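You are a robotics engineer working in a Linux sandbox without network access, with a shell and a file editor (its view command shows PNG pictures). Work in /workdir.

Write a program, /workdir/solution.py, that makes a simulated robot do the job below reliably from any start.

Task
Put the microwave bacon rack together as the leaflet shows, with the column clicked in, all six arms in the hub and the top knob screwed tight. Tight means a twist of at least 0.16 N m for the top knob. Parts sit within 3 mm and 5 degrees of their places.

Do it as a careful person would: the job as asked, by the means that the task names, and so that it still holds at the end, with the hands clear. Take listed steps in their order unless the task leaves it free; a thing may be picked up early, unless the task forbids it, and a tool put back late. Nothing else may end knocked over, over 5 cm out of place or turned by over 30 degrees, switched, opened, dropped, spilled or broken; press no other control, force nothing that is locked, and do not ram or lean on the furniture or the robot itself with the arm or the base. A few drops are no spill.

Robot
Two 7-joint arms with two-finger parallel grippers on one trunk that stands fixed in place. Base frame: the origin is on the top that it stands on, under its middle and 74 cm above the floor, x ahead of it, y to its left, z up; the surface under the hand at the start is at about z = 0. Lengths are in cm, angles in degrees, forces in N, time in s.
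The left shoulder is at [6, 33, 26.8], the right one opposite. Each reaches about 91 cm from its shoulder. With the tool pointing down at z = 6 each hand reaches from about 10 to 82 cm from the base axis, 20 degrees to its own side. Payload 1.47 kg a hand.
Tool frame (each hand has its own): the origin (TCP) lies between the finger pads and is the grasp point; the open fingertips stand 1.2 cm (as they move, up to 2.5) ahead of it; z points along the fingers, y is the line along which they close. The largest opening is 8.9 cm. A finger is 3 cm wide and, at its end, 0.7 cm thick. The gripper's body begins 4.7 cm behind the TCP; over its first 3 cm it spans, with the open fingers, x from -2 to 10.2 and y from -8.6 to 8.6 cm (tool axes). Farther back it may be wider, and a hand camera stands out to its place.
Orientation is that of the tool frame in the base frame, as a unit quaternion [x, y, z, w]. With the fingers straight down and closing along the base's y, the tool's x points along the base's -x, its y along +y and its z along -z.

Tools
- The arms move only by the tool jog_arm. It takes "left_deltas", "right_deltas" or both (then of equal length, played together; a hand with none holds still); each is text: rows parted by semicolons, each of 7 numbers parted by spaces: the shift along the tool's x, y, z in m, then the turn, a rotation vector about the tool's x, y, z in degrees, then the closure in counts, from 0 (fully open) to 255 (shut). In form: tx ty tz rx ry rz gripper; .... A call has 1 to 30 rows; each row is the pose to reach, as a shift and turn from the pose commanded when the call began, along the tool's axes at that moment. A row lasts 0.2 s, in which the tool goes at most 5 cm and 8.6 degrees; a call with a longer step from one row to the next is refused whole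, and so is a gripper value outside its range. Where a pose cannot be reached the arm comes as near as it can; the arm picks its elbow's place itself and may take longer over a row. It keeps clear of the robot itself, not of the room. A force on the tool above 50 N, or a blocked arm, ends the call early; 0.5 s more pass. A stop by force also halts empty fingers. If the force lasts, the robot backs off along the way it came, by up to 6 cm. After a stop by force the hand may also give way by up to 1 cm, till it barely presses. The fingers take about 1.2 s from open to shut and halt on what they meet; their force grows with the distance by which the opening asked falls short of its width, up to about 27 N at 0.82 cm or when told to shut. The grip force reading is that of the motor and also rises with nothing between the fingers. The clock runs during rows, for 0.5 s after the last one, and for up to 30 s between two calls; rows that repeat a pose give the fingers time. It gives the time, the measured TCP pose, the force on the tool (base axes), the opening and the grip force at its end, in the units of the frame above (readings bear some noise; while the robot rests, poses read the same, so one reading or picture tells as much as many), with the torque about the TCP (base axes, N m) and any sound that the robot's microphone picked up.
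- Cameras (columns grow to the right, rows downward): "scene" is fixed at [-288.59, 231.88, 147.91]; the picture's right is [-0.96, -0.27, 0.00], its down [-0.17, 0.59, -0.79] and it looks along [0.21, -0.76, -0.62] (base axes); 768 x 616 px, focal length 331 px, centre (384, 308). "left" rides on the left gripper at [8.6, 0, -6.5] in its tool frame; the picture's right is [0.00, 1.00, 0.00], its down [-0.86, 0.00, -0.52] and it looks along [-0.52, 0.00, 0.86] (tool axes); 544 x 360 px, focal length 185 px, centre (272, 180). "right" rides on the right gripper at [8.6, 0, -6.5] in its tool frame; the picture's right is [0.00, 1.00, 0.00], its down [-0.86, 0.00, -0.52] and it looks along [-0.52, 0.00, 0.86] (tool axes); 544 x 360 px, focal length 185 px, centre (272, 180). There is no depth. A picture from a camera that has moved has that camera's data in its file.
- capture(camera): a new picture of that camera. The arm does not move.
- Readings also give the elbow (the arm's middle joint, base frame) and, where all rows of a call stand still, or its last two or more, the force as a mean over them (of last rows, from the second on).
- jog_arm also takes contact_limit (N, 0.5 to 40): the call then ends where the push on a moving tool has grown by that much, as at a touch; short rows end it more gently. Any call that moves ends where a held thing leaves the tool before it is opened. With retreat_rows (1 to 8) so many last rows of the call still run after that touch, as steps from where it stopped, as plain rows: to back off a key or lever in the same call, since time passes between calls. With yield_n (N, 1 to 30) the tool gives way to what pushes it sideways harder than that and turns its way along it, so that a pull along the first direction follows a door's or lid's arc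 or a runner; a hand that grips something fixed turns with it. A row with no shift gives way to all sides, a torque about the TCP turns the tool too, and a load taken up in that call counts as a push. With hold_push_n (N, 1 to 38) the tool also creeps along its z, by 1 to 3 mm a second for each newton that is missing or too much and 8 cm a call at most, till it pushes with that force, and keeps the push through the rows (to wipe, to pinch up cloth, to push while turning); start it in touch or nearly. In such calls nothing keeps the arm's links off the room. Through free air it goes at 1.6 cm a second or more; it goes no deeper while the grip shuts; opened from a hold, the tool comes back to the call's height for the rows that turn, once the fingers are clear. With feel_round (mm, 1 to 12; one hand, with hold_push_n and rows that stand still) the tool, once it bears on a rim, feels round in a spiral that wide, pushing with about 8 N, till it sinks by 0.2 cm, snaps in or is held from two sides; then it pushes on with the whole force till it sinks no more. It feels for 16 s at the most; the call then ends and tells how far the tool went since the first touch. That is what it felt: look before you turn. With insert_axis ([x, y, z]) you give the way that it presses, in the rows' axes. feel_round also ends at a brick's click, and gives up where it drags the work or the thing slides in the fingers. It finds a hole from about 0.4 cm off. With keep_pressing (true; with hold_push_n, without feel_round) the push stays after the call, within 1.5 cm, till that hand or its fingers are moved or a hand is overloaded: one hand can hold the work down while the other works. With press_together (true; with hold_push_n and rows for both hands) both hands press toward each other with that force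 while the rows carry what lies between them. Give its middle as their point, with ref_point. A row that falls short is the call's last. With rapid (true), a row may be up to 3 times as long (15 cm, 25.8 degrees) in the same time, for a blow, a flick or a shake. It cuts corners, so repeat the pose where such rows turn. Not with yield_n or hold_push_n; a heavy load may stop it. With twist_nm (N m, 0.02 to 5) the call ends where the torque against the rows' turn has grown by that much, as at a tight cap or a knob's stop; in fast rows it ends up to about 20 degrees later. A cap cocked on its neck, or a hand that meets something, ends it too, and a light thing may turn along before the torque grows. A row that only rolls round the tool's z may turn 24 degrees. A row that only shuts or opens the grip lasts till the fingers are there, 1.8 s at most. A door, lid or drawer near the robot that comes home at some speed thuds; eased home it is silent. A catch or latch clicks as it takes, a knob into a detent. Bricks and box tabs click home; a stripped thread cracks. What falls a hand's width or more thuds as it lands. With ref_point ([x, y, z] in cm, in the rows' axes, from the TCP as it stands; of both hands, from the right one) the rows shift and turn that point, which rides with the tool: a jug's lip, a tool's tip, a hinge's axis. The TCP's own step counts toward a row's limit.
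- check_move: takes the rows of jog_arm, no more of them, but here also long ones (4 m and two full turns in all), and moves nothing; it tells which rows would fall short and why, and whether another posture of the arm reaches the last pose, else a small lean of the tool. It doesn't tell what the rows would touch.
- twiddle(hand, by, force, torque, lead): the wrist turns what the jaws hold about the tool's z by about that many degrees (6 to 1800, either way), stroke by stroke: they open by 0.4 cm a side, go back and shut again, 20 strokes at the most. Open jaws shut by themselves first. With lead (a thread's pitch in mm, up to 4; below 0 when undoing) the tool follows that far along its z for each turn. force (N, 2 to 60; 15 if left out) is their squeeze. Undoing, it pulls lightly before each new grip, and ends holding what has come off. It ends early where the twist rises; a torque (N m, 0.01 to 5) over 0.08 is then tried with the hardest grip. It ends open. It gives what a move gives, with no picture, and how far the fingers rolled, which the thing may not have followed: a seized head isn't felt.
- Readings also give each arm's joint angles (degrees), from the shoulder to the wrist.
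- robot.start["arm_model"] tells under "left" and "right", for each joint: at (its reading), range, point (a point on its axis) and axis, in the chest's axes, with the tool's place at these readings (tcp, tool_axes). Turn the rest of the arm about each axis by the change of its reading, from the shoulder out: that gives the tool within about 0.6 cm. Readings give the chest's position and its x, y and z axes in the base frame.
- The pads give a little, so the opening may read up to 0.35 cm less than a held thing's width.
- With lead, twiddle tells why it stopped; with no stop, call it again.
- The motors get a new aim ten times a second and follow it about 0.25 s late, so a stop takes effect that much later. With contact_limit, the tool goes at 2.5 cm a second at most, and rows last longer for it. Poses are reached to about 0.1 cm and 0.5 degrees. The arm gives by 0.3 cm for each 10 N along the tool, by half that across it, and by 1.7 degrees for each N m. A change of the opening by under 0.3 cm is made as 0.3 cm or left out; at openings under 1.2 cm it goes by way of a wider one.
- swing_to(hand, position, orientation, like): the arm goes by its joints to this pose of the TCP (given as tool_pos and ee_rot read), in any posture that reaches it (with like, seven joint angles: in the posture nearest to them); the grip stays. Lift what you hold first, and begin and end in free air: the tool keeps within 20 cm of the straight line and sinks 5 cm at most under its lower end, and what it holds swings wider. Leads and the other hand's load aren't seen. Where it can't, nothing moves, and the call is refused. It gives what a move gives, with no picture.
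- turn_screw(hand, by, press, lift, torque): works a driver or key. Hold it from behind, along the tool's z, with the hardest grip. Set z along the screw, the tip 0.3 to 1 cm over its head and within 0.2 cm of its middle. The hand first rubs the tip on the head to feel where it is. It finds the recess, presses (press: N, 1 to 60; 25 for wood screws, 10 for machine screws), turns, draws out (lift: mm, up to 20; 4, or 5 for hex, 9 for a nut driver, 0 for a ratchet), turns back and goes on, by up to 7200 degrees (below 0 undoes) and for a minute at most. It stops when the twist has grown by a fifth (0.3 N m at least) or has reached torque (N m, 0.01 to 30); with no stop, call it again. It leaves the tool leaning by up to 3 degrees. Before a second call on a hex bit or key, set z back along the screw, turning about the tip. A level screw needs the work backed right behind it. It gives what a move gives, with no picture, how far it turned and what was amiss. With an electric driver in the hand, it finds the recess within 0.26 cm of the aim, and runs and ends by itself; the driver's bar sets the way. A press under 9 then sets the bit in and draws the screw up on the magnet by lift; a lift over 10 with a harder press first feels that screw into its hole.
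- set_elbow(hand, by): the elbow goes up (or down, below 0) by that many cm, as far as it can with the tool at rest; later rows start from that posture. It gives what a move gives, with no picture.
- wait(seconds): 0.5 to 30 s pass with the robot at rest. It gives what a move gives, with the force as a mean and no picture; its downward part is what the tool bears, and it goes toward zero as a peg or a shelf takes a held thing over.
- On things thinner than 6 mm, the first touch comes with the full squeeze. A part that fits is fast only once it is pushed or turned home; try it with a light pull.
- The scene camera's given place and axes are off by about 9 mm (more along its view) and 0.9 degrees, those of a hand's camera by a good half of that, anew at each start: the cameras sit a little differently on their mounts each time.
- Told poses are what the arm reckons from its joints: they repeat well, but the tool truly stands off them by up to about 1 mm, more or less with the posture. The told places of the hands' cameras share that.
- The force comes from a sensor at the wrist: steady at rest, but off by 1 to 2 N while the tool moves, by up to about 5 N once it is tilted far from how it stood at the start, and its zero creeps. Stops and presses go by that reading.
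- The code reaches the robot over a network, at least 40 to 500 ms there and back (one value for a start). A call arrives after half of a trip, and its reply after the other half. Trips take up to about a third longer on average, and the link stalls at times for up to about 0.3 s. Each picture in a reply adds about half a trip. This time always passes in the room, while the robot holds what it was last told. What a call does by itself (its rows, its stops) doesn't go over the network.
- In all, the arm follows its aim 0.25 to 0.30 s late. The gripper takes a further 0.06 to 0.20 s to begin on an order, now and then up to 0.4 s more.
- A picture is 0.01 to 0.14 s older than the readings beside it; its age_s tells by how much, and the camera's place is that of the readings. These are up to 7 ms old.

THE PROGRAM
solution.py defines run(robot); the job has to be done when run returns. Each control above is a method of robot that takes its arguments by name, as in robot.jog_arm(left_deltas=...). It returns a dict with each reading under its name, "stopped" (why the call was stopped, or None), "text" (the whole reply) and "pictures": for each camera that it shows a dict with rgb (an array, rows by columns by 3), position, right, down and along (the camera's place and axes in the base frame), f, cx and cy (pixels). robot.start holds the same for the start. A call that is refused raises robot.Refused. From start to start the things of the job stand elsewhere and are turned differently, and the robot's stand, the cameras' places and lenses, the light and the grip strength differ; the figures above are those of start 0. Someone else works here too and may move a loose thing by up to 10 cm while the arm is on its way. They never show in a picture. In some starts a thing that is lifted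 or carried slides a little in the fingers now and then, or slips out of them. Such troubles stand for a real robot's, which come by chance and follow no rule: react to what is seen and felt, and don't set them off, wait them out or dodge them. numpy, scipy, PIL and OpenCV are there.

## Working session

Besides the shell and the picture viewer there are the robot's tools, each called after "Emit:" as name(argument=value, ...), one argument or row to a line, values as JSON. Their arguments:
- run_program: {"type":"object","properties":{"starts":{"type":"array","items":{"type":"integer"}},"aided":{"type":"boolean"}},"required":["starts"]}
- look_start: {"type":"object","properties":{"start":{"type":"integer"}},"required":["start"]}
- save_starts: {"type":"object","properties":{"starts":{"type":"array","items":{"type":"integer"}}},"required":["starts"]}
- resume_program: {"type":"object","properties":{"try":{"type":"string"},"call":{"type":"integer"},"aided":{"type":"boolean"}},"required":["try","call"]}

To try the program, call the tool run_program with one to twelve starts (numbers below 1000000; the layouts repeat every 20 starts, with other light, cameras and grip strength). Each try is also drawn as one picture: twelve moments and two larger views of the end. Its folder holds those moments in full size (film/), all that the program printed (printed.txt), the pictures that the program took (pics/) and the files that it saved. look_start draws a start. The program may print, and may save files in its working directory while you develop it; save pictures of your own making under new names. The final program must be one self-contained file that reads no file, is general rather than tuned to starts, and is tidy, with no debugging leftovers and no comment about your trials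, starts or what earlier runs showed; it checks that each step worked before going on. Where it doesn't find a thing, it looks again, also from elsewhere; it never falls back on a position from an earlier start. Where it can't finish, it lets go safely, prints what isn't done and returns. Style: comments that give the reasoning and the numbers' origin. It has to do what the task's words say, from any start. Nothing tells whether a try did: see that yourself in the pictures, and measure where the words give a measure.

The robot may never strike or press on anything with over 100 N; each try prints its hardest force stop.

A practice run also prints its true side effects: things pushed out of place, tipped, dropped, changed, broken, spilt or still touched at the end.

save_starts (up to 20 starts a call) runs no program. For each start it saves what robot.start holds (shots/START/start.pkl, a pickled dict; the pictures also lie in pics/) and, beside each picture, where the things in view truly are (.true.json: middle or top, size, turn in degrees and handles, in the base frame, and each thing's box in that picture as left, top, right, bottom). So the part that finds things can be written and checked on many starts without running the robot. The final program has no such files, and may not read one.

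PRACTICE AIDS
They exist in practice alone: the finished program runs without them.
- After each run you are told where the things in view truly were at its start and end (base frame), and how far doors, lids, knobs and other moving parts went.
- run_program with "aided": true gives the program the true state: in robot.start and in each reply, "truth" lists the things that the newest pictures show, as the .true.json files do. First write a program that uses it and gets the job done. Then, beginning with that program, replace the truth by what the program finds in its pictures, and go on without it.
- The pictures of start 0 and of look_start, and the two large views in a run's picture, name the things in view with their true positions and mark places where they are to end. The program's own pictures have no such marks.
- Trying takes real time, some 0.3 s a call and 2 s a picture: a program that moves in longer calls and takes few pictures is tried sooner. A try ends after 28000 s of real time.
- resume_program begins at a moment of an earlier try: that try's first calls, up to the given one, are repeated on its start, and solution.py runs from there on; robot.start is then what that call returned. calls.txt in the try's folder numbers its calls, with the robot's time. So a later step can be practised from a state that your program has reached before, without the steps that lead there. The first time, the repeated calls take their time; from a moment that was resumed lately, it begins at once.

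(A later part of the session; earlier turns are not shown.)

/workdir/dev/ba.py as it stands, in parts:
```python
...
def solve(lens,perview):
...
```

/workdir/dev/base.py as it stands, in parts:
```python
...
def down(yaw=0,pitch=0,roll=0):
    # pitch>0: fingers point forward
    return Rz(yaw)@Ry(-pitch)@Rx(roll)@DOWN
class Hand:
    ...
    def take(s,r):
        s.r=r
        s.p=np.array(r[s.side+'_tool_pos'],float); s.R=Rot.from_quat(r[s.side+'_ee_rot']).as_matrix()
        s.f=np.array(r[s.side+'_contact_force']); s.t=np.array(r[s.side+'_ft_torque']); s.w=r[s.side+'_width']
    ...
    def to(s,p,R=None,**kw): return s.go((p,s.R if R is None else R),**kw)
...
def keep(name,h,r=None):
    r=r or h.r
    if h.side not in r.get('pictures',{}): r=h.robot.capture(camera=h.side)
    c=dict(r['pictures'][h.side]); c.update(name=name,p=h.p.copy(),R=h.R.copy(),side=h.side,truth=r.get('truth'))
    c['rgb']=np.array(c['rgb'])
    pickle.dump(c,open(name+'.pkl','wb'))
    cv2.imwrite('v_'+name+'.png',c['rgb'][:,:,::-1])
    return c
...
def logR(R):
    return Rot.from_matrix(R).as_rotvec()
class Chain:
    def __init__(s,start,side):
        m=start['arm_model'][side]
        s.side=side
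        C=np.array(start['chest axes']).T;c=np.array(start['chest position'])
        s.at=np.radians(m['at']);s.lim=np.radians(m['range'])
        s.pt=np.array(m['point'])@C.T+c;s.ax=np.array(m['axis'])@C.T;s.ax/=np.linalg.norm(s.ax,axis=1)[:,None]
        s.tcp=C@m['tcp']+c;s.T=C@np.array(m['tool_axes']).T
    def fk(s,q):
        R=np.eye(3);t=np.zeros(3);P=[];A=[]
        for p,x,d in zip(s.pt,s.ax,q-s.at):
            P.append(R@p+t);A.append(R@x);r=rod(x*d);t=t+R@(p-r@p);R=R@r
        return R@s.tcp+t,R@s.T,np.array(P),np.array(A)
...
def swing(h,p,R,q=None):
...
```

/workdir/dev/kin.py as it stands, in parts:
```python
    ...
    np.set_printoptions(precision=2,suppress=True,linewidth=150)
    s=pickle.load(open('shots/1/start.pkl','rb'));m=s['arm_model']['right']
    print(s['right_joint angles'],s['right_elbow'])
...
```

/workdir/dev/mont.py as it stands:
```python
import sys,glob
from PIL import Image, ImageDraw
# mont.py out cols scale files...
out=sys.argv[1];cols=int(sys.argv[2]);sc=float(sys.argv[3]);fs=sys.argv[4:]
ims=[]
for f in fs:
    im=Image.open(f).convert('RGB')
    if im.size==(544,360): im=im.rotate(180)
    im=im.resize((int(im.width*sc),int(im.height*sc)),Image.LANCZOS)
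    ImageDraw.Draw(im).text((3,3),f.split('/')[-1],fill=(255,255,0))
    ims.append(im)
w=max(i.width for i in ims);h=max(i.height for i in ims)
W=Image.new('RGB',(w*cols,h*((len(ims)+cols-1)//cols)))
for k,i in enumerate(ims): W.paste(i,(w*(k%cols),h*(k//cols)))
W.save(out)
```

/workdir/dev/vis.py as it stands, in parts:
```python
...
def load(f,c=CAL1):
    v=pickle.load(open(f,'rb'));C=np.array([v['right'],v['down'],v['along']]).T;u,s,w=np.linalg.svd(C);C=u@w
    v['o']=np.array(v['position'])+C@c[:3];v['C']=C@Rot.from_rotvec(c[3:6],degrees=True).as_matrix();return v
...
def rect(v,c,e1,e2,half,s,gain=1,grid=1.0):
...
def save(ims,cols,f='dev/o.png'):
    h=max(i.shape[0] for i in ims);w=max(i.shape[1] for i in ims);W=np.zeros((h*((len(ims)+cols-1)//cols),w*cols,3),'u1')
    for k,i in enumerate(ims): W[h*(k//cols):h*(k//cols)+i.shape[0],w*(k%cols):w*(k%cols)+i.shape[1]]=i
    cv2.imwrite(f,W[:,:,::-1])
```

View /workdir/dev/o.png

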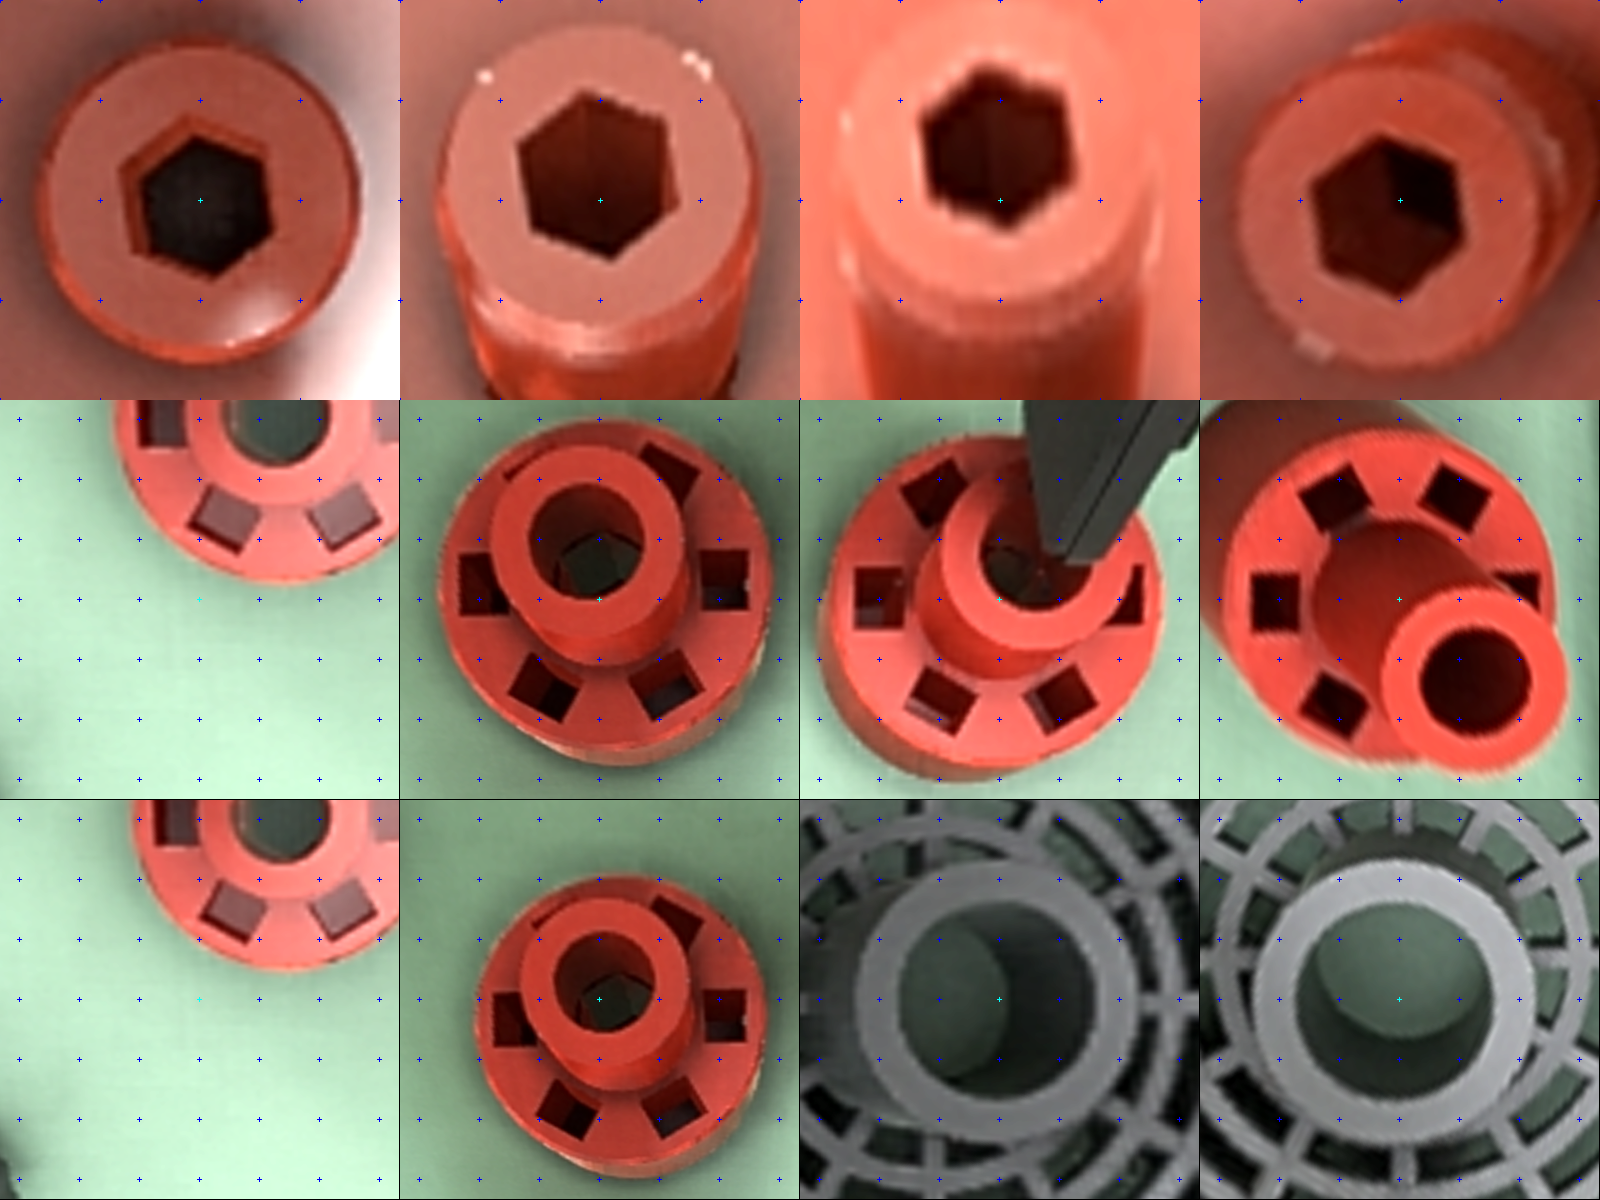

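```bash
cd /workdir; cat >> dev/base.py <<'E'
def ikd(s,p,R,d,q=None):
    sg=1 if s.side=='right' else -1
    p=np.array(p,float)
    v=p-24.7*R[:,2]-s.pt[0];th=np.arctan2(v[1],v[0]);n=np.array([-np.sin(th),np.cos(th),0])
    if q is None:
        psi=np.arctan2(R[1,1],R[0,1])-np.pi/2
        q=np.array([sg*th,-.2,0,2.2,0,1,(sg*(th-psi))%(2*np.pi)-np.pi])
    q=q.copy()
    for i in range(80):
        p1,R1,P,A=s.fk(q)
        e=np.r_[(p-p1)/30,logR(R@R1.T),(d-(P[3]-P[0])@n)/30]
        if np.abs(e).max()<1e-4:
            q[6]=(q[6]+np.pi)%(2*np.pi)-np.pi
            return q
        J=np.c_[np.cross(A,p1-P)/30,A,np.cross(A,P[3]-P)@n/30*(np.arange(7)<3)].T
        dq=np.linalg.solve(J.T@J+1e-4*np.eye(7),J.T@e)
        q+=dq*min(1,.3/np.abs(dq).max())
Chain.ikd=ikd
def brief(r,side='left'):
    t=r['text'].split('\n')
    ex=[l for l in t if not l.startswith(('left','right','chest','clock'))]
    print('   ',r['clock'],r[side+'_tool_pos'],r[side+'_ee_rot'],'F',r[side+'_contact_force'],'T',r[side+'_ft_torque'],'w',r[side+'_width'],r[side+'_gripper_force'],ex)
def grip(h,c):
    h.grip=c;r=h.robot.jog_arm(**{h.side+'_deltas':'0 0 0 0 0 0 %d'%c});h.take(r);brief(r,h.side);return r
E
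cat > dev/e4.py <<'E'
def run(robot):
    L=Hand(robot,'left');R=Hand(robot,'right')
    cr=Chain(robot.start,'right')
    swing(R,[45,-28,32],down(-30))
    for i,(yaw,p) in enumerate([(-30,[35,-15,20]),(-80,[35,-12,20]),(-140,[35,-12,20]),(-200,[35,-12,20]),(-260,[35,-12,20]),(-260,[38,-17,12]),(-180,[33,-17,12]),(-90,[33,-17,12]),(-30,[36,-17,12])]):
        q=cr.ikd(p,down(yaw),2);swing(R,p,down(yaw),q);print(R.r['right_elbow']);keep('y%02d'%i,R)
    R.to([38,-17,25])
    p=[48,-28,32];swing(R,p,down(-260),cr.ikd(p,down(-260),2))
    swing(L,[46,-2,20],down(270))
    for c in [0,60,120,180,220,255]:
        L.to([46,-2,4]);grip(L,c)
        r=L.to([46,-2,0],contact_limit=3,step=.2,hold=0);brief(r)
    L.to([46,-2,25]);grip(L,0)
    swing(L,[36,39,29],down(270))
    p=[45,-14,24];Q=down(90,59);q=cr.ikd(p,Q,2);print(np.degrees(q),cr.fk(q)[2][3]);swing(R,p,Q,q)
    grip(L,160)
    L.to([36,39,17.8]);keep('col0',L);grip(L,255);keep('col1',L)
    brief(L.to([36,39,38]));keep('col2',L)
    brief(L.to([45,-7,38]));R.take(L.r);keep('side0',R,{'pictures':{}});
    brief(L.to([45,-5,23]));keep('side1',R,{'pictures':{}});
    brief(L.to([45,-5,30]));keep('side2',R,{'pictures':{}});
E
cat dev/base.py dev/e4.py > solution.py
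```

```text
(no output)
```

Emit:
run_program(
  starts=[1],
)

```text
start 1: the program ran to its end; ended at 85 s after 57 calls; force stops 0; side effects: bacon column is still touched; picture: runs/005_start1/film.png
truly, at the start (base frame, cm): drip dish middle [33.2, 19.9, 1.5], turned -81.0 degrees; round grate middle [31.1, 53.7, 1.7], turned -90.0 degrees; rack hub middle [25.5, 39.7, 2.2], turned -90.0 degrees; rack arm middle [36.7, -18.5, 2.1], turned -81.0 degrees; rack arm middle [32.8, -19.2, 2.1], turned -81.0 degrees; rack arm middle [28.8, -19.8, 2.1], turned -81.0 degrees; splatter shield middle [24.5, -6.0, 2.5], turned -81.0 degrees; rack column middle [36.0, 39.0, 10.4], turned -90.0 degrees; bacon rack leaflet middle [56.4, 31.5, 13.3], turned -90.0 degrees; second bacon rack tray middle [25.3, -10.6, 1.0], turned -81.0 degrees
truly, at the end (base frame, cm): drip dish middle [33.2, 19.9, 1.5], turned -81.0 degrees; round grate middle [31.1, 53.7, 1.7], turned -90.0 degrees; rack hub middle [25.5, 39.7, 2.2], turned -90.0 degrees; rack arm middle [17.0, -21.7, 2.1], turned -81.0 degrees; splatter shield middle [24.5, -6.0, 2.5], turned -81.0 degrees; rack column middle [45.0, -5.1, 22.4], turned -90.0 degrees; top knob middle [18.3, 46.5, 1.8], turned -90.0 degrees; second bacon rack tray middle [25.3, -10.6, 1.0], turned -81.0 degrees; bacon rack leaflet middle [56.4, 31.5, 13.3], turned -90.0 degrees
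] w 2.6 0.1 ["stopped in row 9 (left hand): the force on the tool changed by as much as was asked; the commanded pose now lies on the row's line, as far along as the tool got"]
    55.3 [45.94, -2.0, 3.93] [0.708, 0.707, 0.001, -0.001] F [0.2, -0.3, 0.0] T [0.04, 0.03, 0.0] w 1.2 0.0 []
STOP stopped in row 10 (left hand): the force on the tool changed by as much as was asked; the commanded pose now lies on the row's line, as far along as the tool got
    57.8 [46.0, -2.04, 2.56] [0.708, 0.707, 0.001, -0.001] F [-0.3, 0.2, 0.7] T [0.01, 0.0, 0.01] w 1.2 0.1 ["stopped in row 10 (left hand): the force on the tool changed by as much as was asked; the commanded pose now lies on the row's line, as far along as the tool got"]
    60.0 [46.08, -1.97, 3.98] [0.708, 0.707, 0.001, -0.001] F [0.2, 0.2, -0.3] T [-0.04, 0.03, 0.01] w 0.0 22.5 []
STOP stopped in row 10 (left hand): the force on the tool changed by as much as was asked; the commanded pose now lies on the row's line, as far along as the tool got
    62.6 [45.98, -1.97, 2.48] [0.708, 0.707, 0.001, -0.001] F [0.0, 0.3, 0.4] T [0.0, 0.03, 0.0] w 0.0 22.7 ["stopped in row 10 (left hand): the force on the tool changed by as much as was asked; the commanded pose now lies on the row's line, as far along as the tool got"]
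    66.8 [45.98, -1.94, 25.0] [0.708, 0.707, 0.001, -0.001] F [-0.2, -0.2, -0.2] T [0.03, -0.04, 0.01] w 8.88 0.0 []
swing 69.4 [36. 39. 29.] [36.03 38.96 28.96] [-11. -34.   0. 137.   0.  77.  79.] [-11.8, -34.1, 0.4, 137.4, 0.4, 76.8, 78.2] None
[-28.86199254  -8.07952189  27.81327591 136.82297397  67.71371014
  73.8915401   53.13192597] [  7.63351888 -31.07489573  56.47702488]
swing 71.4 [ 45. -14.  24.] [ 45.03 -13.97  24.  ] [-29.  -8.  28. 137.  68.  74.  53.] [-25.9, -7.7, 25.1, 136.7, 67.5, 73.4, 53.2] None
    73.8 [36.02, 38.97, 28.96] [0.708, 0.706, -0.002, 0.001] F [0.2, -0.4, -0.3] T [0.06, 0.03, 0.01] w 3.32 0.1 []
    76.6 [36.03, 39.06, 18.01] [0.708, 0.706, -0.001, 0.001] F [0.2, -0.1, 3.0] T [0.02, 0.03, 0.01] w 1.2 27.8 []
    78.5 [35.94, 38.98, 37.83] [0.708, 0.706, -0.002, 0.001] F [0.1, -0.2, -0.7] T [0.03, 0.0, 0.01] w 1.2 27.9 []
    81.6 [45.22, -7.06, 37.88] [0.708, 0.706, -0.001, 0.001] F [0.1, -0.4, -0.1] T [0.06, 0.01, 0.01] w 1.2 27.5 []
    83.2 [44.89, -4.87, 22.94] [0.708, 0.706, -0.001, 0.001] F [-0.1, -0.1, -0.6] T [0.01, -0.01, 0.01] w 1.2 27.7 []
    84.5 [45.03, -5.04, 30.01] [0.708, 0.706, -0.001, 0.0] F [0.1, -0.3, -0.8] T [0.04, 0.01, 0.01] w 1.2 27.7 []
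```

```bash
cd /workdir; grep -v STOP runs/005_start1/printed.txt | cut -c1-150 | head -32; python3 dev/ba.py runs/005_start1; cd runs/005_start1; python3 ../../dev/mont.py ../../dev/o.png 3 1 v_col?.png v_side?.png
```

```text
swing 2.2 [ 45. -28.  32.] [ 44.97 -28.02  32.  ] [   7.  -17.    0.  119.    0.   78. -143.] [8.1, -16.8, -0.7, 119.1, -0.1, 77.6, -142.5] None
swing 3.5 [ 35. -15.  20.] [ 34.99 -15.03  19.95] [  22.  -24.    9.  145.    4.   59. -122.] [22.8, -23.4, 8.4, 144.3, 3.8, 59.1, -121.7] None
[-0.6, -34.89, 55.79]
swing 5.5 [ 35. -12.  20.] [ 35.01 -11.98  19.96] [ 24. -20.  11. 142.   4.  58. -68.] [24.3, -20.0, 10.8, 141.5, 4.5, 58.4, -67.9] None
[0.91, -34.21, 56.1]
swing 7.5 [ 35. -12.  20.] [ 35.01 -12.    19.95] [ 24. -20.  11. 142.   4.  58.  -8.] [23.8, -20.3, 11.3, 141.7, 4.8, 58.1, -8.0] None
[0.71, -34.19, 56.1]
swing 9.5 [ 35. -12.  20.] [ 35.02 -12.    19.96] [ 24. -20.  11. 142.   4.  58.  52.] [24.1, -20.3, 11.0, 141.8, 4.5, 58.0, 52.1] None
[0.7, -34.29, 56.1]
swing 11.6 [ 35. -12.  20.] [ 35.   -12.01  20.03] [ 24. -20.  11. 142.   4.  58. 112.] [24.2, -20.2, 10.9, 141.6, 4.5, 58.4, 112.0] None
[0.79, -34.31, 56.1]
swing 12.8 [ 38. -17.  12.] [ 38.   -17.    11.97] [  8. -12.  18. 149.   6.  43. 102.] [8.4, -12.1, 18.3, 148.7, 5.8, 43.0, 101.8] None
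[4.48, -31.6, 56.49]
swing 15.1 [ 33. -17.  12.] [ 32.97 -16.97  11.97] [ 20. -21.  11. 157.   6.  44.  26.] [19.9, -21.2, 11.3, 157.1, 5.8, 43.9, 26.4] None
[0.22, -33.99, 56.01]
swing 17.8 [ 33. -17.  12.] [ 33.02 -17.01  11.95] [ 20. -21.  11. 157.   6.  44. -64.] [21.0, -21.2, 10.1, 157.1, 5.2, 43.7, -63.1] None
[0.31, -34.2, 56.01]
swing 19.8 [ 36. -17.  12.] [ 36.02 -17.05  12.04] [  14.  -16.   14.  152.    6.   43. -126.] [15.9, -15.6, 12.3, 152.1, 4.9, 43.2, -126.1] None
[2.9, -32.7, 56.4]
swing 26.2 [ 48. -28.  32.] [ 48.01 -28.04  32.01] [-15. -12.  19. 114.   4.  78.  83.] [-17.5, -11.9, 21.7, 113.4, 4.6, 77.7, 82.8] None
swing 32.4 [46. -2. 20.] [45.99 -1.98 20.02] [ 41.  13.   0. 105.  -0.  62. 131.] [43.8, 13.2, -2.8, 105.1, 0.6, 61.9, 130.7] None
    34.8 [45.99, -2.08, 3.98] [0.708, 0.707, 0.001, -0.002] F [0.2, -0.1, -0.1] T [0.01, 0.03, 0.01] w 8.88 0.1 []
    38.6 [46.07, -2.1, 1.27] [0.708, 0.707, 0.001, -0.001] F [-0.6, 0.0, 1.1] T [0.02, -0.04, 0.01] w 8.88 0.1 ["stopped in row 16 (left hand): the fo
    40.8 [45.99, -1.89, 4.01] [0.708, 0.707, 0.0, -0.002] F [-0.1, 0.0, -0.1] T [-0.01, -0.01, 0.01] w 6.8 0.1 []
    44.0 [46.04, -1.99, 1.97] [0.708, 0.707, 0.001, -0.001] F [-0.3, 0.3, 0.6] T [-0.01, -0.03, 0.02] w 6.8 0.1 ["stopped in row 13 (left hand): the f
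    46.1 [45.89, -2.0, 3.98] [0.708, 0.707, 0.001, -0.001] F [-0.1, -0.2, 0.0] T [0.03, -0.01, 0.0] w 4.67 0.1 []
    48.7 [46.02, -1.97, 2.37] [0.708, 0.707, 0.001, -0.001] F [-0.4, 0.1, 0.9] T [0.02, 0.0, 0.0] w 4.67 0.0 ["stopped in row 10 (left hand): the forc
    50.9 [45.97, -2.03, 3.97] [0.708, 0.707, 0.001, -0.001] F [0.0, -0.2, -0.1] T [0.04, 0.0, 0.0] w 2.6 0.0 []
    53.4 [45.98, -2.01, 2.57] [0.708, 0.707, 0.001, -0.001] F [-0.4, 0.1, 0.6] T [0.0, -0.01, 0.01] w 2.6 0.1 ["stopped in row 9 (left hand): the forc
    55.3 [45.94, -2.0, 3.93] [0.708, 0.707, 0.001, -0.001] F [0.2, -0.3, 0.0] T [0.04, 0.03, 0.0] w 1.2 0.0 []
    57.8 [46.0, -2.04, 2.56] [0.708, 0.707, 0.001, -0.001] F [-0.3, 0.2, 0.7] T [0.01, 0.0, 0.01] w 1.2 0.1 ["stopped in row 10 (left hand): the force
    60.0 [46.08, -1.97, 3.98] [0.708, 0.707, 0.001, -0.001] F [0.2, 0.2, -0.3] T [-0.04, 0.03, 0.01] w 0.0 22.5 []
3 9 [1 1 0 2 2 0 2 1]
lens 0 pv 0 med 0.049 [-0.098 -9.745 15.266 -0.216  1.56  -0.079 -0.     0.     0.     0.   ] z [-14.612 -14.6   -14.581 -14.556]
lens 1 pv 0 med 0.007 [ 0.143 -1.92   2.783 -1.548 -0.087 -0.306 -6.011 -3.667  4.714  4.494] z [0.523 0.549 0.592 0.6  ]
lens 0 pv 1 med 0.053 [ 0.124 -4.698  6.996 -0.053  0.872  0.337 -0.     0.     0.     0.   ] z [-4.954 -4.94  -4.916 -4.899]
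lens 1 pv 1 med 0.006 [ 0.143 -1.795  2.575 -1.519 -0.095 -0.276 -5.797 -3.662  4.648  4.084] z [0.762 0.786 0.827 0.833]
[[ 0.001 -0.002  0.     0.002 -0.001  0.    -0.001  0.     0.   ]
 [-0.001 -0.     0.    -0.002  0.001  0.     0.001  0.001  0.   ]
 [ 0.     0.     0.    -0.001  0.     0.     0.    -0.001  0.   ]]
```

View /workdir/dev/o.png

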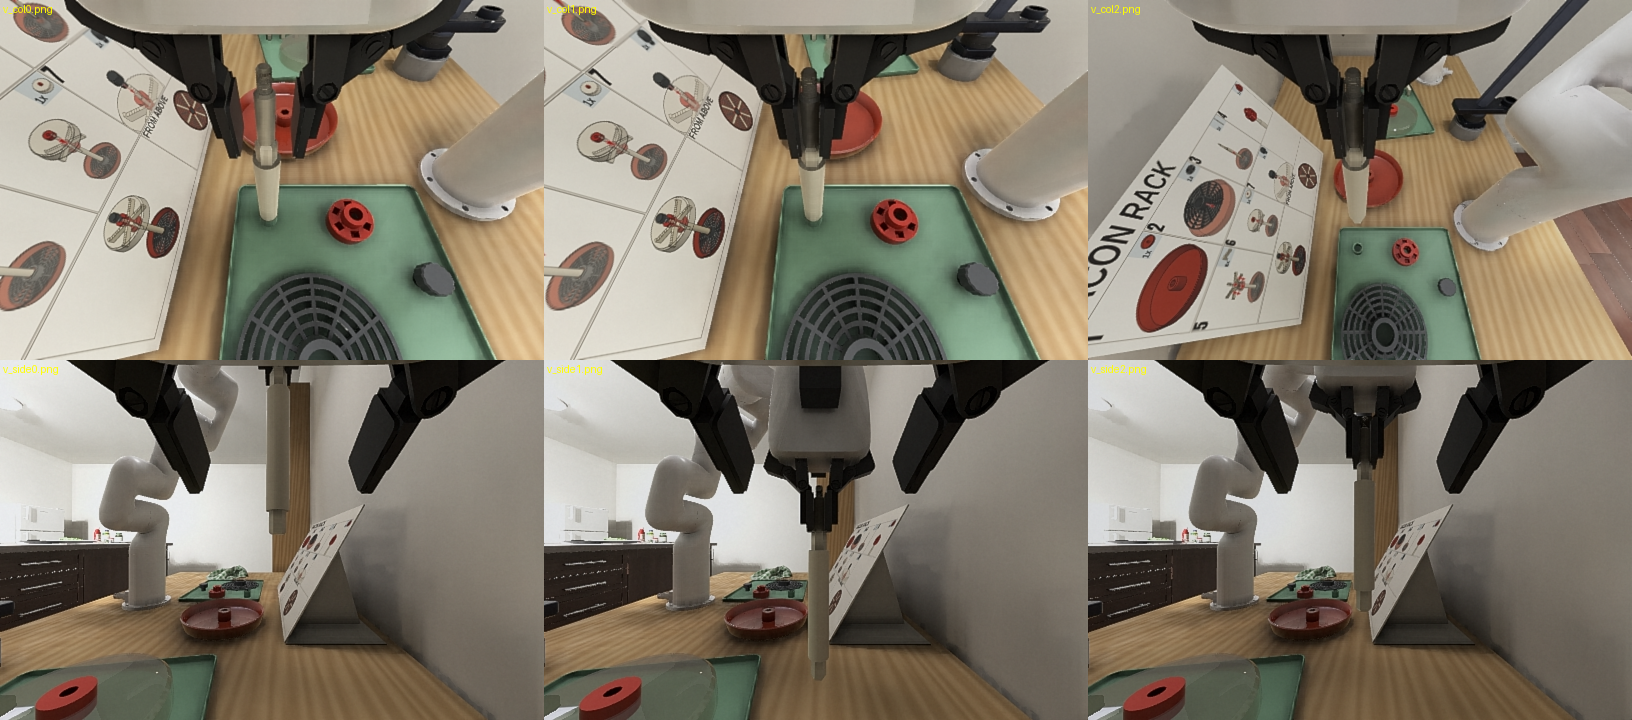

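```bash
cd /workdir; python3 - <<'E'
import sys;sys.path.insert(0,'dev')
from vis import *
r='runs/005_start1/';z=np.zeros(6)
ims=[rect(load(r+'side0.pkl',z),[45.6,-7.06,23],[1,0,0],[0,0,1],(2.5,4),80,gain=2),rect(load(r+'side2.pkl',z),[45.5,-5.04,28],[1,0,0],[0,0,1],(3.5,6),55,gain=2),
 rect(load(r+'col0.pkl'),[36,39,17],[-1,0,0],[0,0,1],(2.5,4),80,gain=1.2),
 rect(load('runs/003_start1/c2.pkl'),[34.6,41.7,17],[0,-1,0],[0,0,1],(2.5,4),80,gain=1.1)]
save(ims,4)
E
```

```text
(no output)
```

View /workdir/dev/o.png

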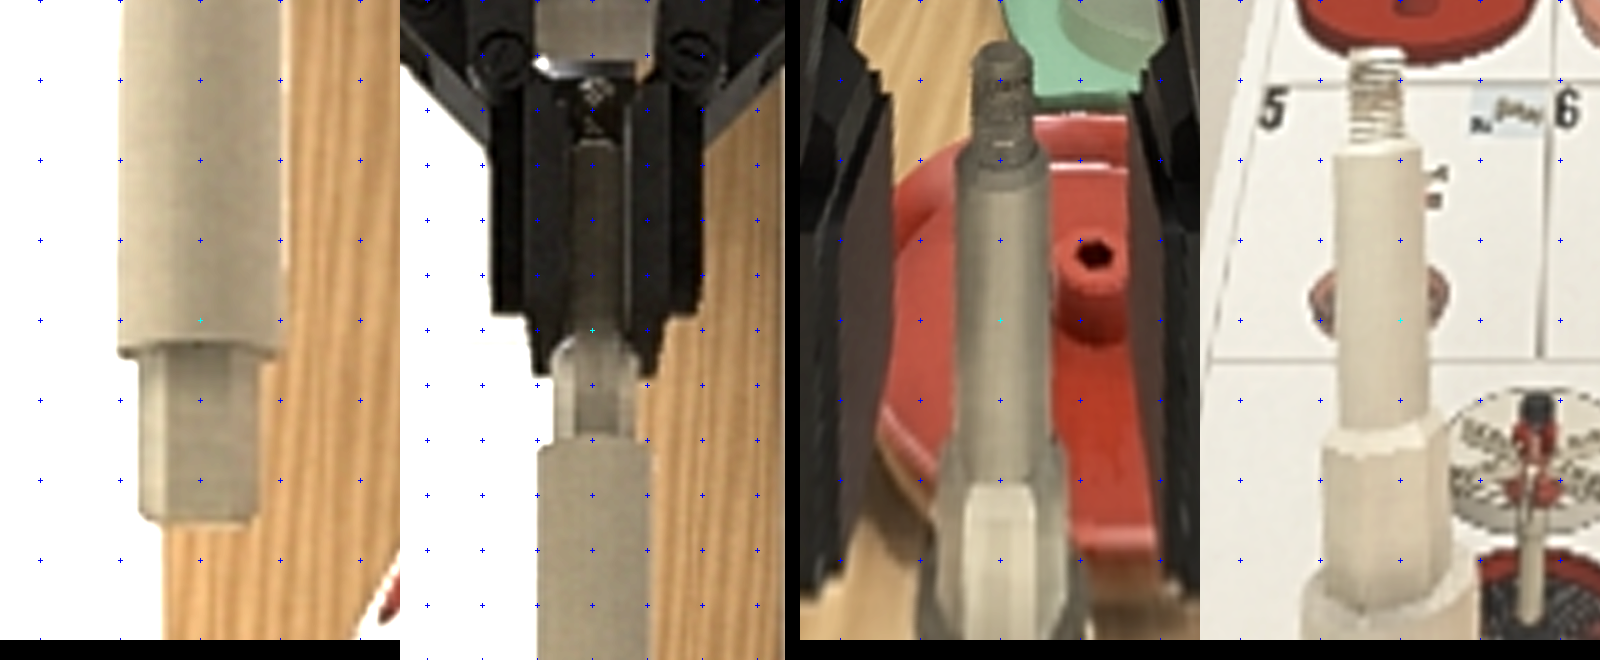

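```bash
cd /workdir; cat >> dev/base.py <<'E'
def cnt(w): return int(round(255*(1-w/8.88)))
def sw(h,p,R,d=0):
    ch=Chain(h.robot.start,h.side);return swing(h,p,R,ch.ikd(p,R,d))
def raw(h,text,**k):
    r=h.robot.jog_arm(**{h.side+'_deltas':text},**k);h.take(r);brief(r,h.side);return r
def still(h,n,**k): return raw(h,'; '.join(['0 0 0 0 0 0 %d'%h.grip]*n),**k)
def fine(h,p,R=None,**k):
    R=h.R if R is None else R
    h.to(p,R,**k);r=h.to(p,R);brief(r,h.side)
def snap(h,name): h.take(h.robot.capture(camera=h.side)) if 0 else None; return keep(name,h,{'pictures':{}})
E
cat > dev/e5.py <<'E'
def run(robot):
    L=Hand(robot,'left');R=Hand(robot,'right')
    sw(R,[40,-20,30],down(30),2)
    sw(R,[33,-8,26],down(90,50),2)
    sw(L,[31.1,53.7,28],down(240));grip(L,cnt(6.5))
    fine(L,[31.1,53.7,3.9]);snap(L,'g0');grip(L,255);snap(L,'g1')
    brief(L.to([31.1,53.7,26]))
    sw(L,[33.2,19.9,26],down(240))
    fine(L,[33.2,19.9,7.5]);snap(L,'g2');snap(R,'g3')
    brief(L.to([33.2,19.9,3],contact_limit=4,step=.3,hold=0))
    grip(L,cnt(6.5));L.to([33.2,19.9,10]);snap(L,'g4');L.to([33.2,19.9,29])
    sw(L,[36,39,29],down(180));grip(L,cnt(3.2))
    fine(L,[36,39,16.3]);snap(L,'c0');grip(L,255);snap(L,'c1')
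    brief(L.to([36,39,24]));snap(L,'c2')
    fine(L,[33.2,19.9,20],down(189));snap(L,'c3');snap(R,'c4')
    brief(L.to([33.2,19.9,16],contact_limit=4,step=.2,hold=0));snap(R,'c5')
E
cat dev/base.py dev/e5.py > solution.py
```

```text
(no output)
```

Emit:
run_program(
  starts=[1],
)

```text
start 1: the program ran to its end; ended at 51 s after 35 calls; force stops 0; side effects: bacon column is still touched; picture: runs/006_start1/film.png
truly, at the start (base frame, cm): drip dish middle [33.2, 19.9, 1.5], turned -81.0 degrees; round grate middle [31.1, 53.7, 1.7], turned -90.0 degrees; rack hub middle [25.5, 39.7, 2.2], turned -90.0 degrees; rack arm middle [36.7, -18.5, 2.1], turned -81.0 degrees; rack arm middle [32.8, -19.2, 2.1], turned -81.0 degrees; rack arm middle [28.8, -19.8, 2.1], turned -81.0 degrees; splatter shield middle [24.5, -6.0, 2.5], turned -81.0 degrees; rack column middle [36.0, 39.0, 10.4], turned -90.0 degrees; bacon rack leaflet middle [56.4, 31.5, 13.3], turned -90.0 degrees; second bacon rack tray middle [25.3, -10.6, 1.0], turned -81.0 degrees
truly, at the end (base frame, cm): drip dish middle [33.2, 19.9, 1.5], turned -81.0 degrees; round grate middle [33.2, 19.8, 2.0], turned -90.0 degrees; rack hub middle [25.5, 39.7, 2.2], turned -90.0 degrees; rack arm middle [36.7, -18.5, 2.1], turned -81.0 degrees; rack arm middle [32.8, -19.2, 2.1], turned -81.0 degrees; rack arm middle [28.8, -19.8, 2.1], turned -81.0 degrees; rack arm middle [24.9, -20.4, 2.1], turned -81.0 degrees; rack arm middle [20.9, -21.1, 2.1], turned -81.0 degrees; rack arm middle [17.0, -21.7, 2.1], turned -81.0 degrees; splatter shield middle [24.5, -6.0, 2.5], turned -81.0 degrees; rack column middle [33.2, 19.9, 10.9], turned -81.0 degrees; top knob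 middle [18.3, 46.5, 1.8], turned -90.0 degrees; bacon rack leaflet middle [56.4, 31.5, 13.3], turned -90.0 degrees; second bacon rack tray middle [25.3, -10.6, 1.0], turned -81.0 degrees; first bacon rack tray middle [27.5, 48.5, 1.3], turned -90.0 degrees; cruet stand middle [26.5, 19.5, -21.0], turned -90.0 degrees
5 [31.1 53.7 28. ] [31.12 53.71 27.95] [-39. -30.   0. 136.   0.  74.  21.] [-38.4, -30.1, -0.9, 136.4, -0.4, 73.6, 21.0] None
    14.7 [31.13, 53.71, 27.96] [0.866, 0.5, 0.001, 0.0] F [0.0, -0.1, -0.1] T [0.02, 0.01, 0.0] w 6.48 0.0 []
    17.6 [31.12, 53.68, 3.83] [0.866, 0.5, 0.001, 0.0] F [0.0, -0.1, 0.1] T [0.02, 0.0, 0.0] w 6.48 0.0 []
    19.7 [31.13, 53.69, 3.85] [0.866, 0.5, 0.001, 0.0] F [-0.2, 0.0, 0.3] T [0.07, -0.07, 0.02] w 4.67 26.7 []
    21.7 [31.12, 53.71, 26.0] [0.866, 0.5, 0.001, 0.0] F [-0.2, -0.3, -0.9] T [0.03, -0.01, 0.0] w 4.67 26.9 []
swing 23.9 [33.2 19.9 26. ] [33.17 19.79 26.  ] [ 26. -35.   0. 143.   0.  72.  86.] [23.9, -34.9, 1.6, 142.8, 1.0, 71.9, 84.9] None
    26.7 [33.25, 19.95, 7.52] [0.866, 0.5, 0.002, 0.001] F [0.1, -0.2, -0.8] T [0.03, 0.03, 0.0] w 4.67 26.5 []
STOP stopped in row 14 (left hand): the force on the tool changed by as much as was asked; the commanded pose now lies on the row's line, as far along as the tool got
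    30.2 [33.26, 19.83, 4.24] [0.866, 0.5, 0.002, 0.001] F [0.0, -0.2, -0.3] T [0.03, -0.01, 0.01] w 4.67 27.0 ["stopped in row 14 (left hand): the force on the tool changed by as much as was asked; the commanded pose now lies on the row's line, as far along as the tool got"]
    31.4 [33.26, 19.84, 4.23] [0.866, 0.5, 0.002, 0.001] F [0.0, -0.3, -0.3] T [0.04, 0.01, 0.0] w 6.52 0.0 []
swing 37.1 [36. 39. 29.] [36.04 39.07 29.05] [-11. -34.   0. 137.   0.  77. -11.] [-10.6, -33.9, -0.6, 137.1, -0.3, 77.0, -11.1] None
    38.5 [36.03, 39.07, 28.96] [1.0, 0.0, -0.002, 0.001] F [0.1, -0.1, -0.3] T [0.01, 0.02, 0.0] w 3.2 0.1 []
    40.9 [36.04, 39.06, 16.3] [1.0, 0.0, -0.002, 0.001] F [0.0, -0.4, 0.0] T [0.06, 0.0, 0.01] w 3.2 0.0 []
    42.3 [36.04, 39.05, 16.3] [1.0, 0.0, -0.002, 0.0] F [0.0, -0.2, 0.0] T [0.05, -0.01, 0.0] w 1.4 27.7 []
    43.6 [35.98, 38.96, 24.05] [1.0, 0.0, -0.002, 0.001] F [0.2, 0.0, -0.8] T [0.0, 0.03, 0.0] w 1.4 27.8 []
    46.4 [33.22, 19.92, 20.05] [0.997, 0.081, -0.003, -0.001] F [-0.1, -0.1, -0.7] T [0.01, -0.02, 0.01] w 1.4 28.1 []
STOP stopped in row 19 (left hand): the force on the tool changed by as much as was asked; the commanded pose now lies on the row's line, as far along as the tool got
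    51.0 [33.21, 19.9, 16.84] [0.997, 0.081, -0.002, -0.002] F [0.3, -0.4, 0.3] T [0.02, 0.02, 0.01] w 1.4 27.8 ["stopped in row 19 (left hand): the force on the tool changed by as much as was asked; the commanded pose now lies on the row's line, as far along as the tool got"]
```

```bash
cd /workdir; python3 - <<'E'
import pickle
s=pickle.load(open('shots/1/start.pkl','rb'))
open('dev/st1.py','w').write('ST1='+repr({k:s[k] for k in['arm_model','chest axes','chest position']})+'\n')
E
cat > dev/e6.py <<'E'
def run(robot):
    print('arm_model' in robot.start, list(robot.start.get('pictures',{})))
    robot.start.update(ST1)
    L=Hand(robot,'left');R=Hand(robot,'right');L.grip=255
    for f in [6,10,15,20,25]: still(L,5,hold_push_n=f)
    raw(L,'0 0 -0.004 0 0 0 255');raw(L,'0 0 -0.002 0 0 0 255')
    snap(R,'c6');grip(L,cnt(3.2));L.to([33.2,19.9,27]);snap(L,'c7')
    sw(L,[25.5,39.7,27],down(180));grip(L,cnt(4.5))
    fine(L,[25.5,39.7,5.2]);snap(L,'h0');grip(L,255);snap(L,'h1')
    brief(L.to([25.5,39.7,27]))
    fine(L,[33.2,19.9,27],down(189));snap(L,'h2');snap(R,'h3')
    brief(L.to([33.2,19.9,21.5],contact_limit=4,step=.5,hold=0));snap(L,'h4')
    brief(L.to([33.2,19.9,17],contact_limit=4,step=.2,hold=0));snap(R,'h5')
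    still(L,5,hold_push_n=10)
    grip(L,cnt(4.5));L.to([33.2,19.9,27]);snap(L,'h6');snap(R,'h7')
    sw(R,[45,-24,30],down(90,50),2)
    sw(L,[28.5,-17,30],down(99));snap(L,'a0')
E
cat dev/st1.py dev/base.py dev/e6.py > solution.py
```

```text
(no output)
```

Emit:
resume_program(
  try="006_start1",
  call=35,
)

```text
start 1: the program ran to its end; ended at 93 s after 35 calls; force stops 0; side effects: none; picture: runs/007_start1/film.png
truly, at the start (base frame, cm): drip dish middle [33.2, 19.9, 1.5], turned -81.0 degrees; round grate middle [31.1, 53.7, 1.7], turned -90.0 degrees; rack hub middle [25.5, 39.7, 2.2], turned -90.0 degrees; rack arm middle [36.7, -18.5, 2.1], turned -81.0 degrees; rack arm middle [32.8, -19.2, 2.1], turned -81.0 degrees; rack arm middle [28.8, -19.8, 2.1], turned -81.0 degrees; splatter shield middle [24.5, -6.0, 2.5], turned -81.0 degrees; rack column middle [36.0, 39.0, 10.4], turned -90.0 degrees; bacon rack leaflet middle [56.4, 31.5, 13.3], turned -90.0 degrees; second bacon rack tray middle [25.3, -10.6, 1.0], turned -81.0 degrees
truly, at the end (base frame, cm): drip dish middle [33.2, 19.9, 1.5], turned -81.0 degrees; round grate middle [33.3, 19.8, 2.0], turned -90.0 degrees; rack hub middle [33.2, 19.9, 15.8], turned -81.0 degrees; rack arm middle [36.7, -18.5, 2.1], turned -81.0 degrees; rack arm middle [32.8, -19.2, 2.1], turned -81.0 degrees; rack arm middle [28.8, -19.8, 2.1], turned -81.0 degrees; rack arm middle [24.9, -20.4, 2.1], turned -81.0 degrees; rack arm middle [20.9, -21.1, 2.1], turned -81.0 degrees; rack arm middle [17.0, -21.7, 2.1], turned -81.0 degrees; splatter shield middle [24.5, -6.0, 2.5], turned -81.0 degrees; rack column middle [33.2, 19.9, 10.8], turned -81.0 degrees; top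 knob middle [18.3, 46.5, 1.8], turned -90.0 degrees; second bacon rack tray middle [25.3, -10.6, 1.0], turned -81.0 degrees
] F [-1.1, 0.1, 9.6] T [0.12, 0.19, 0.0] w 1.4 28.2 []
    55.9 [33.42, 19.82, 16.79] [0.997, 0.08, -0.002, -0.001] F [-1.5, 0.1, 14.8] T [0.1, 0.29, 0.0] w 1.4 28.1 []
    57.5 [33.43, 19.82, 16.7] [0.997, 0.081, 0.0, -0.001] F [-4.7, 1.4, 19.2] T [0.12, 0.22, 0.03] w 1.4 28.1 ['heard: snap']
    59.0 [33.44, 19.82, 16.7] [0.997, 0.081, 0.001, -0.001] F [-6.7, 2.8, 24.7] T [0.12, 0.25, 0.04] w 1.4 28.0 []
    59.8 [33.43, 19.82, 16.7] [0.997, 0.081, 0.001, -0.001] F [-2.2, 0.7, 15.4] T [0.12, 0.13, 0.03] w 1.4 27.8 []
    60.6 [33.36, 19.82, 16.68] [0.997, 0.081, 0.001, -0.001] F [-1.9, 0.8, 11.4] T [0.08, 0.01, 0.02] w 1.4 28.2 []
    62.7 [33.29, 19.86, 16.71] [0.997, 0.081, 0.003, 0.0] F [0.0, -0.2, 0.1] T [0.03, 0.0, 0.0] w 3.2 0.0 []
swing 66.0 [25.5 39.7 27. ] [25.5  39.74 26.95] [-19. -57.   0. 152.   0.  85. -19.] [-19.5, -57.1, 0.3, 152.4, 0.2, 84.8, -19.2] None
    67.2 [25.51, 39.73, 26.95] [1.0, 0.002, -0.001, 0.0] F [0.0, -0.2, -0.1] T [0.02, -0.01, 0.0] w 4.52 0.1 []
    70.3 [25.5, 39.66, 5.25] [1.0, 0.002, -0.001, 0.0] F [0.1, 0.0, 0.0] T [-0.01, 0.01, 0.01] w 4.52 0.1 []
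    71.8 [25.59, 39.69, 5.19] [1.0, 0.002, 0.001, 0.0] F [0.1, -0.3, 0.0] T [0.05, -0.01, 0.01] w 2.81 27.9 []
    73.7 [25.46, 39.71, 27.04] [1.0, 0.002, 0.0, 0.0] F [0.3, -0.1, -0.5] T [0.02, 0.04, 0.01] w 2.81 27.5 []
    76.5 [33.2, 19.9, 26.97] [0.997, 0.08, 0.0, 0.001] F [0.0, -0.2, -0.4] T [0.02, -0.01, 0.01] w 2.81 27.8 []
    79.4 [33.25, 19.92, 21.55] [0.997, 0.079, 0.0, 0.001] F [0.0, -0.3, -0.3] T [0.04, -0.01, 0.01] w 2.81 27.7 []
STOP stopped in row 17 (left hand): the force on the tool changed by as much as was asked; the commanded pose now lies on the row's line, as far along as the tool got
    83.4 [33.25, 19.88, 18.8] [0.997, 0.08, 0.0, 0.001] F [-0.3, -0.2, 0.3] T [0.03, -0.01, 0.01] w 2.81 28.1 ["stopped in row 17 (left hand): the force on the tool changed by as much as was asked; the commanded pose now lies on the row's line, as far along as the tool got"]
    85.1 [33.29, 19.88, 18.8] [0.997, 0.079, 0.001, 0.002] F [-3.4, -0.7, 8.5] T [0.05, 0.1, 0.03] w 2.81 27.6 []
    87.1 [33.28, 19.88, 18.8] [0.997, 0.08, 0.0, 0.001] F [0.1, -0.1, -0.1] T [0.02, 0.01, 0.02] w 4.48 0.0 []
swing 90.2 [ 45. -24.  30.] [ 45.03 -24.03  29.98] [-33. -13.  18. 128.  51.  86.  60.] [-30.6, -12.4, 15.7, 127.5, 51.1, 85.7, 59.8] None
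swing 92.5 [ 28.5 -17.   30. ] [ 28.51 -17.03  29.94] [ 66.  14.   0.  88.  -0.  78. -15.] [63.8, 14.0, 2.3, 87.7, -0.4, 78.4, -15.1] None
```

```bash
cd /workdir; head -3 runs/007_start1/printed.txt; cd runs/006_start1; python3 ../../dev/mont.py ../../dev/o.png 3 1 v_g1.png v_g2.png v_g4.png v_c1.png v_c3.png v_c4.png ../007_start1/v_{c7,h1,h2,h6,h7,a0}.png
```

```text
True ['right']
    52.7 [33.28, 19.85, 16.83] [0.997, 0.081, -0.004, -0.002] F [-1.1, -0.1, 6.0] T [0.13, 0.18, 0.0] w 1.4 27.8 []
    54.3 [33.29, 19.83, 16.82] [0.997, 0.081, -0.003, -0.002] F [-1.1, 0.1, 9.6] T [0.12, 0.19, 0.0] w 1.4 28.2 []
```

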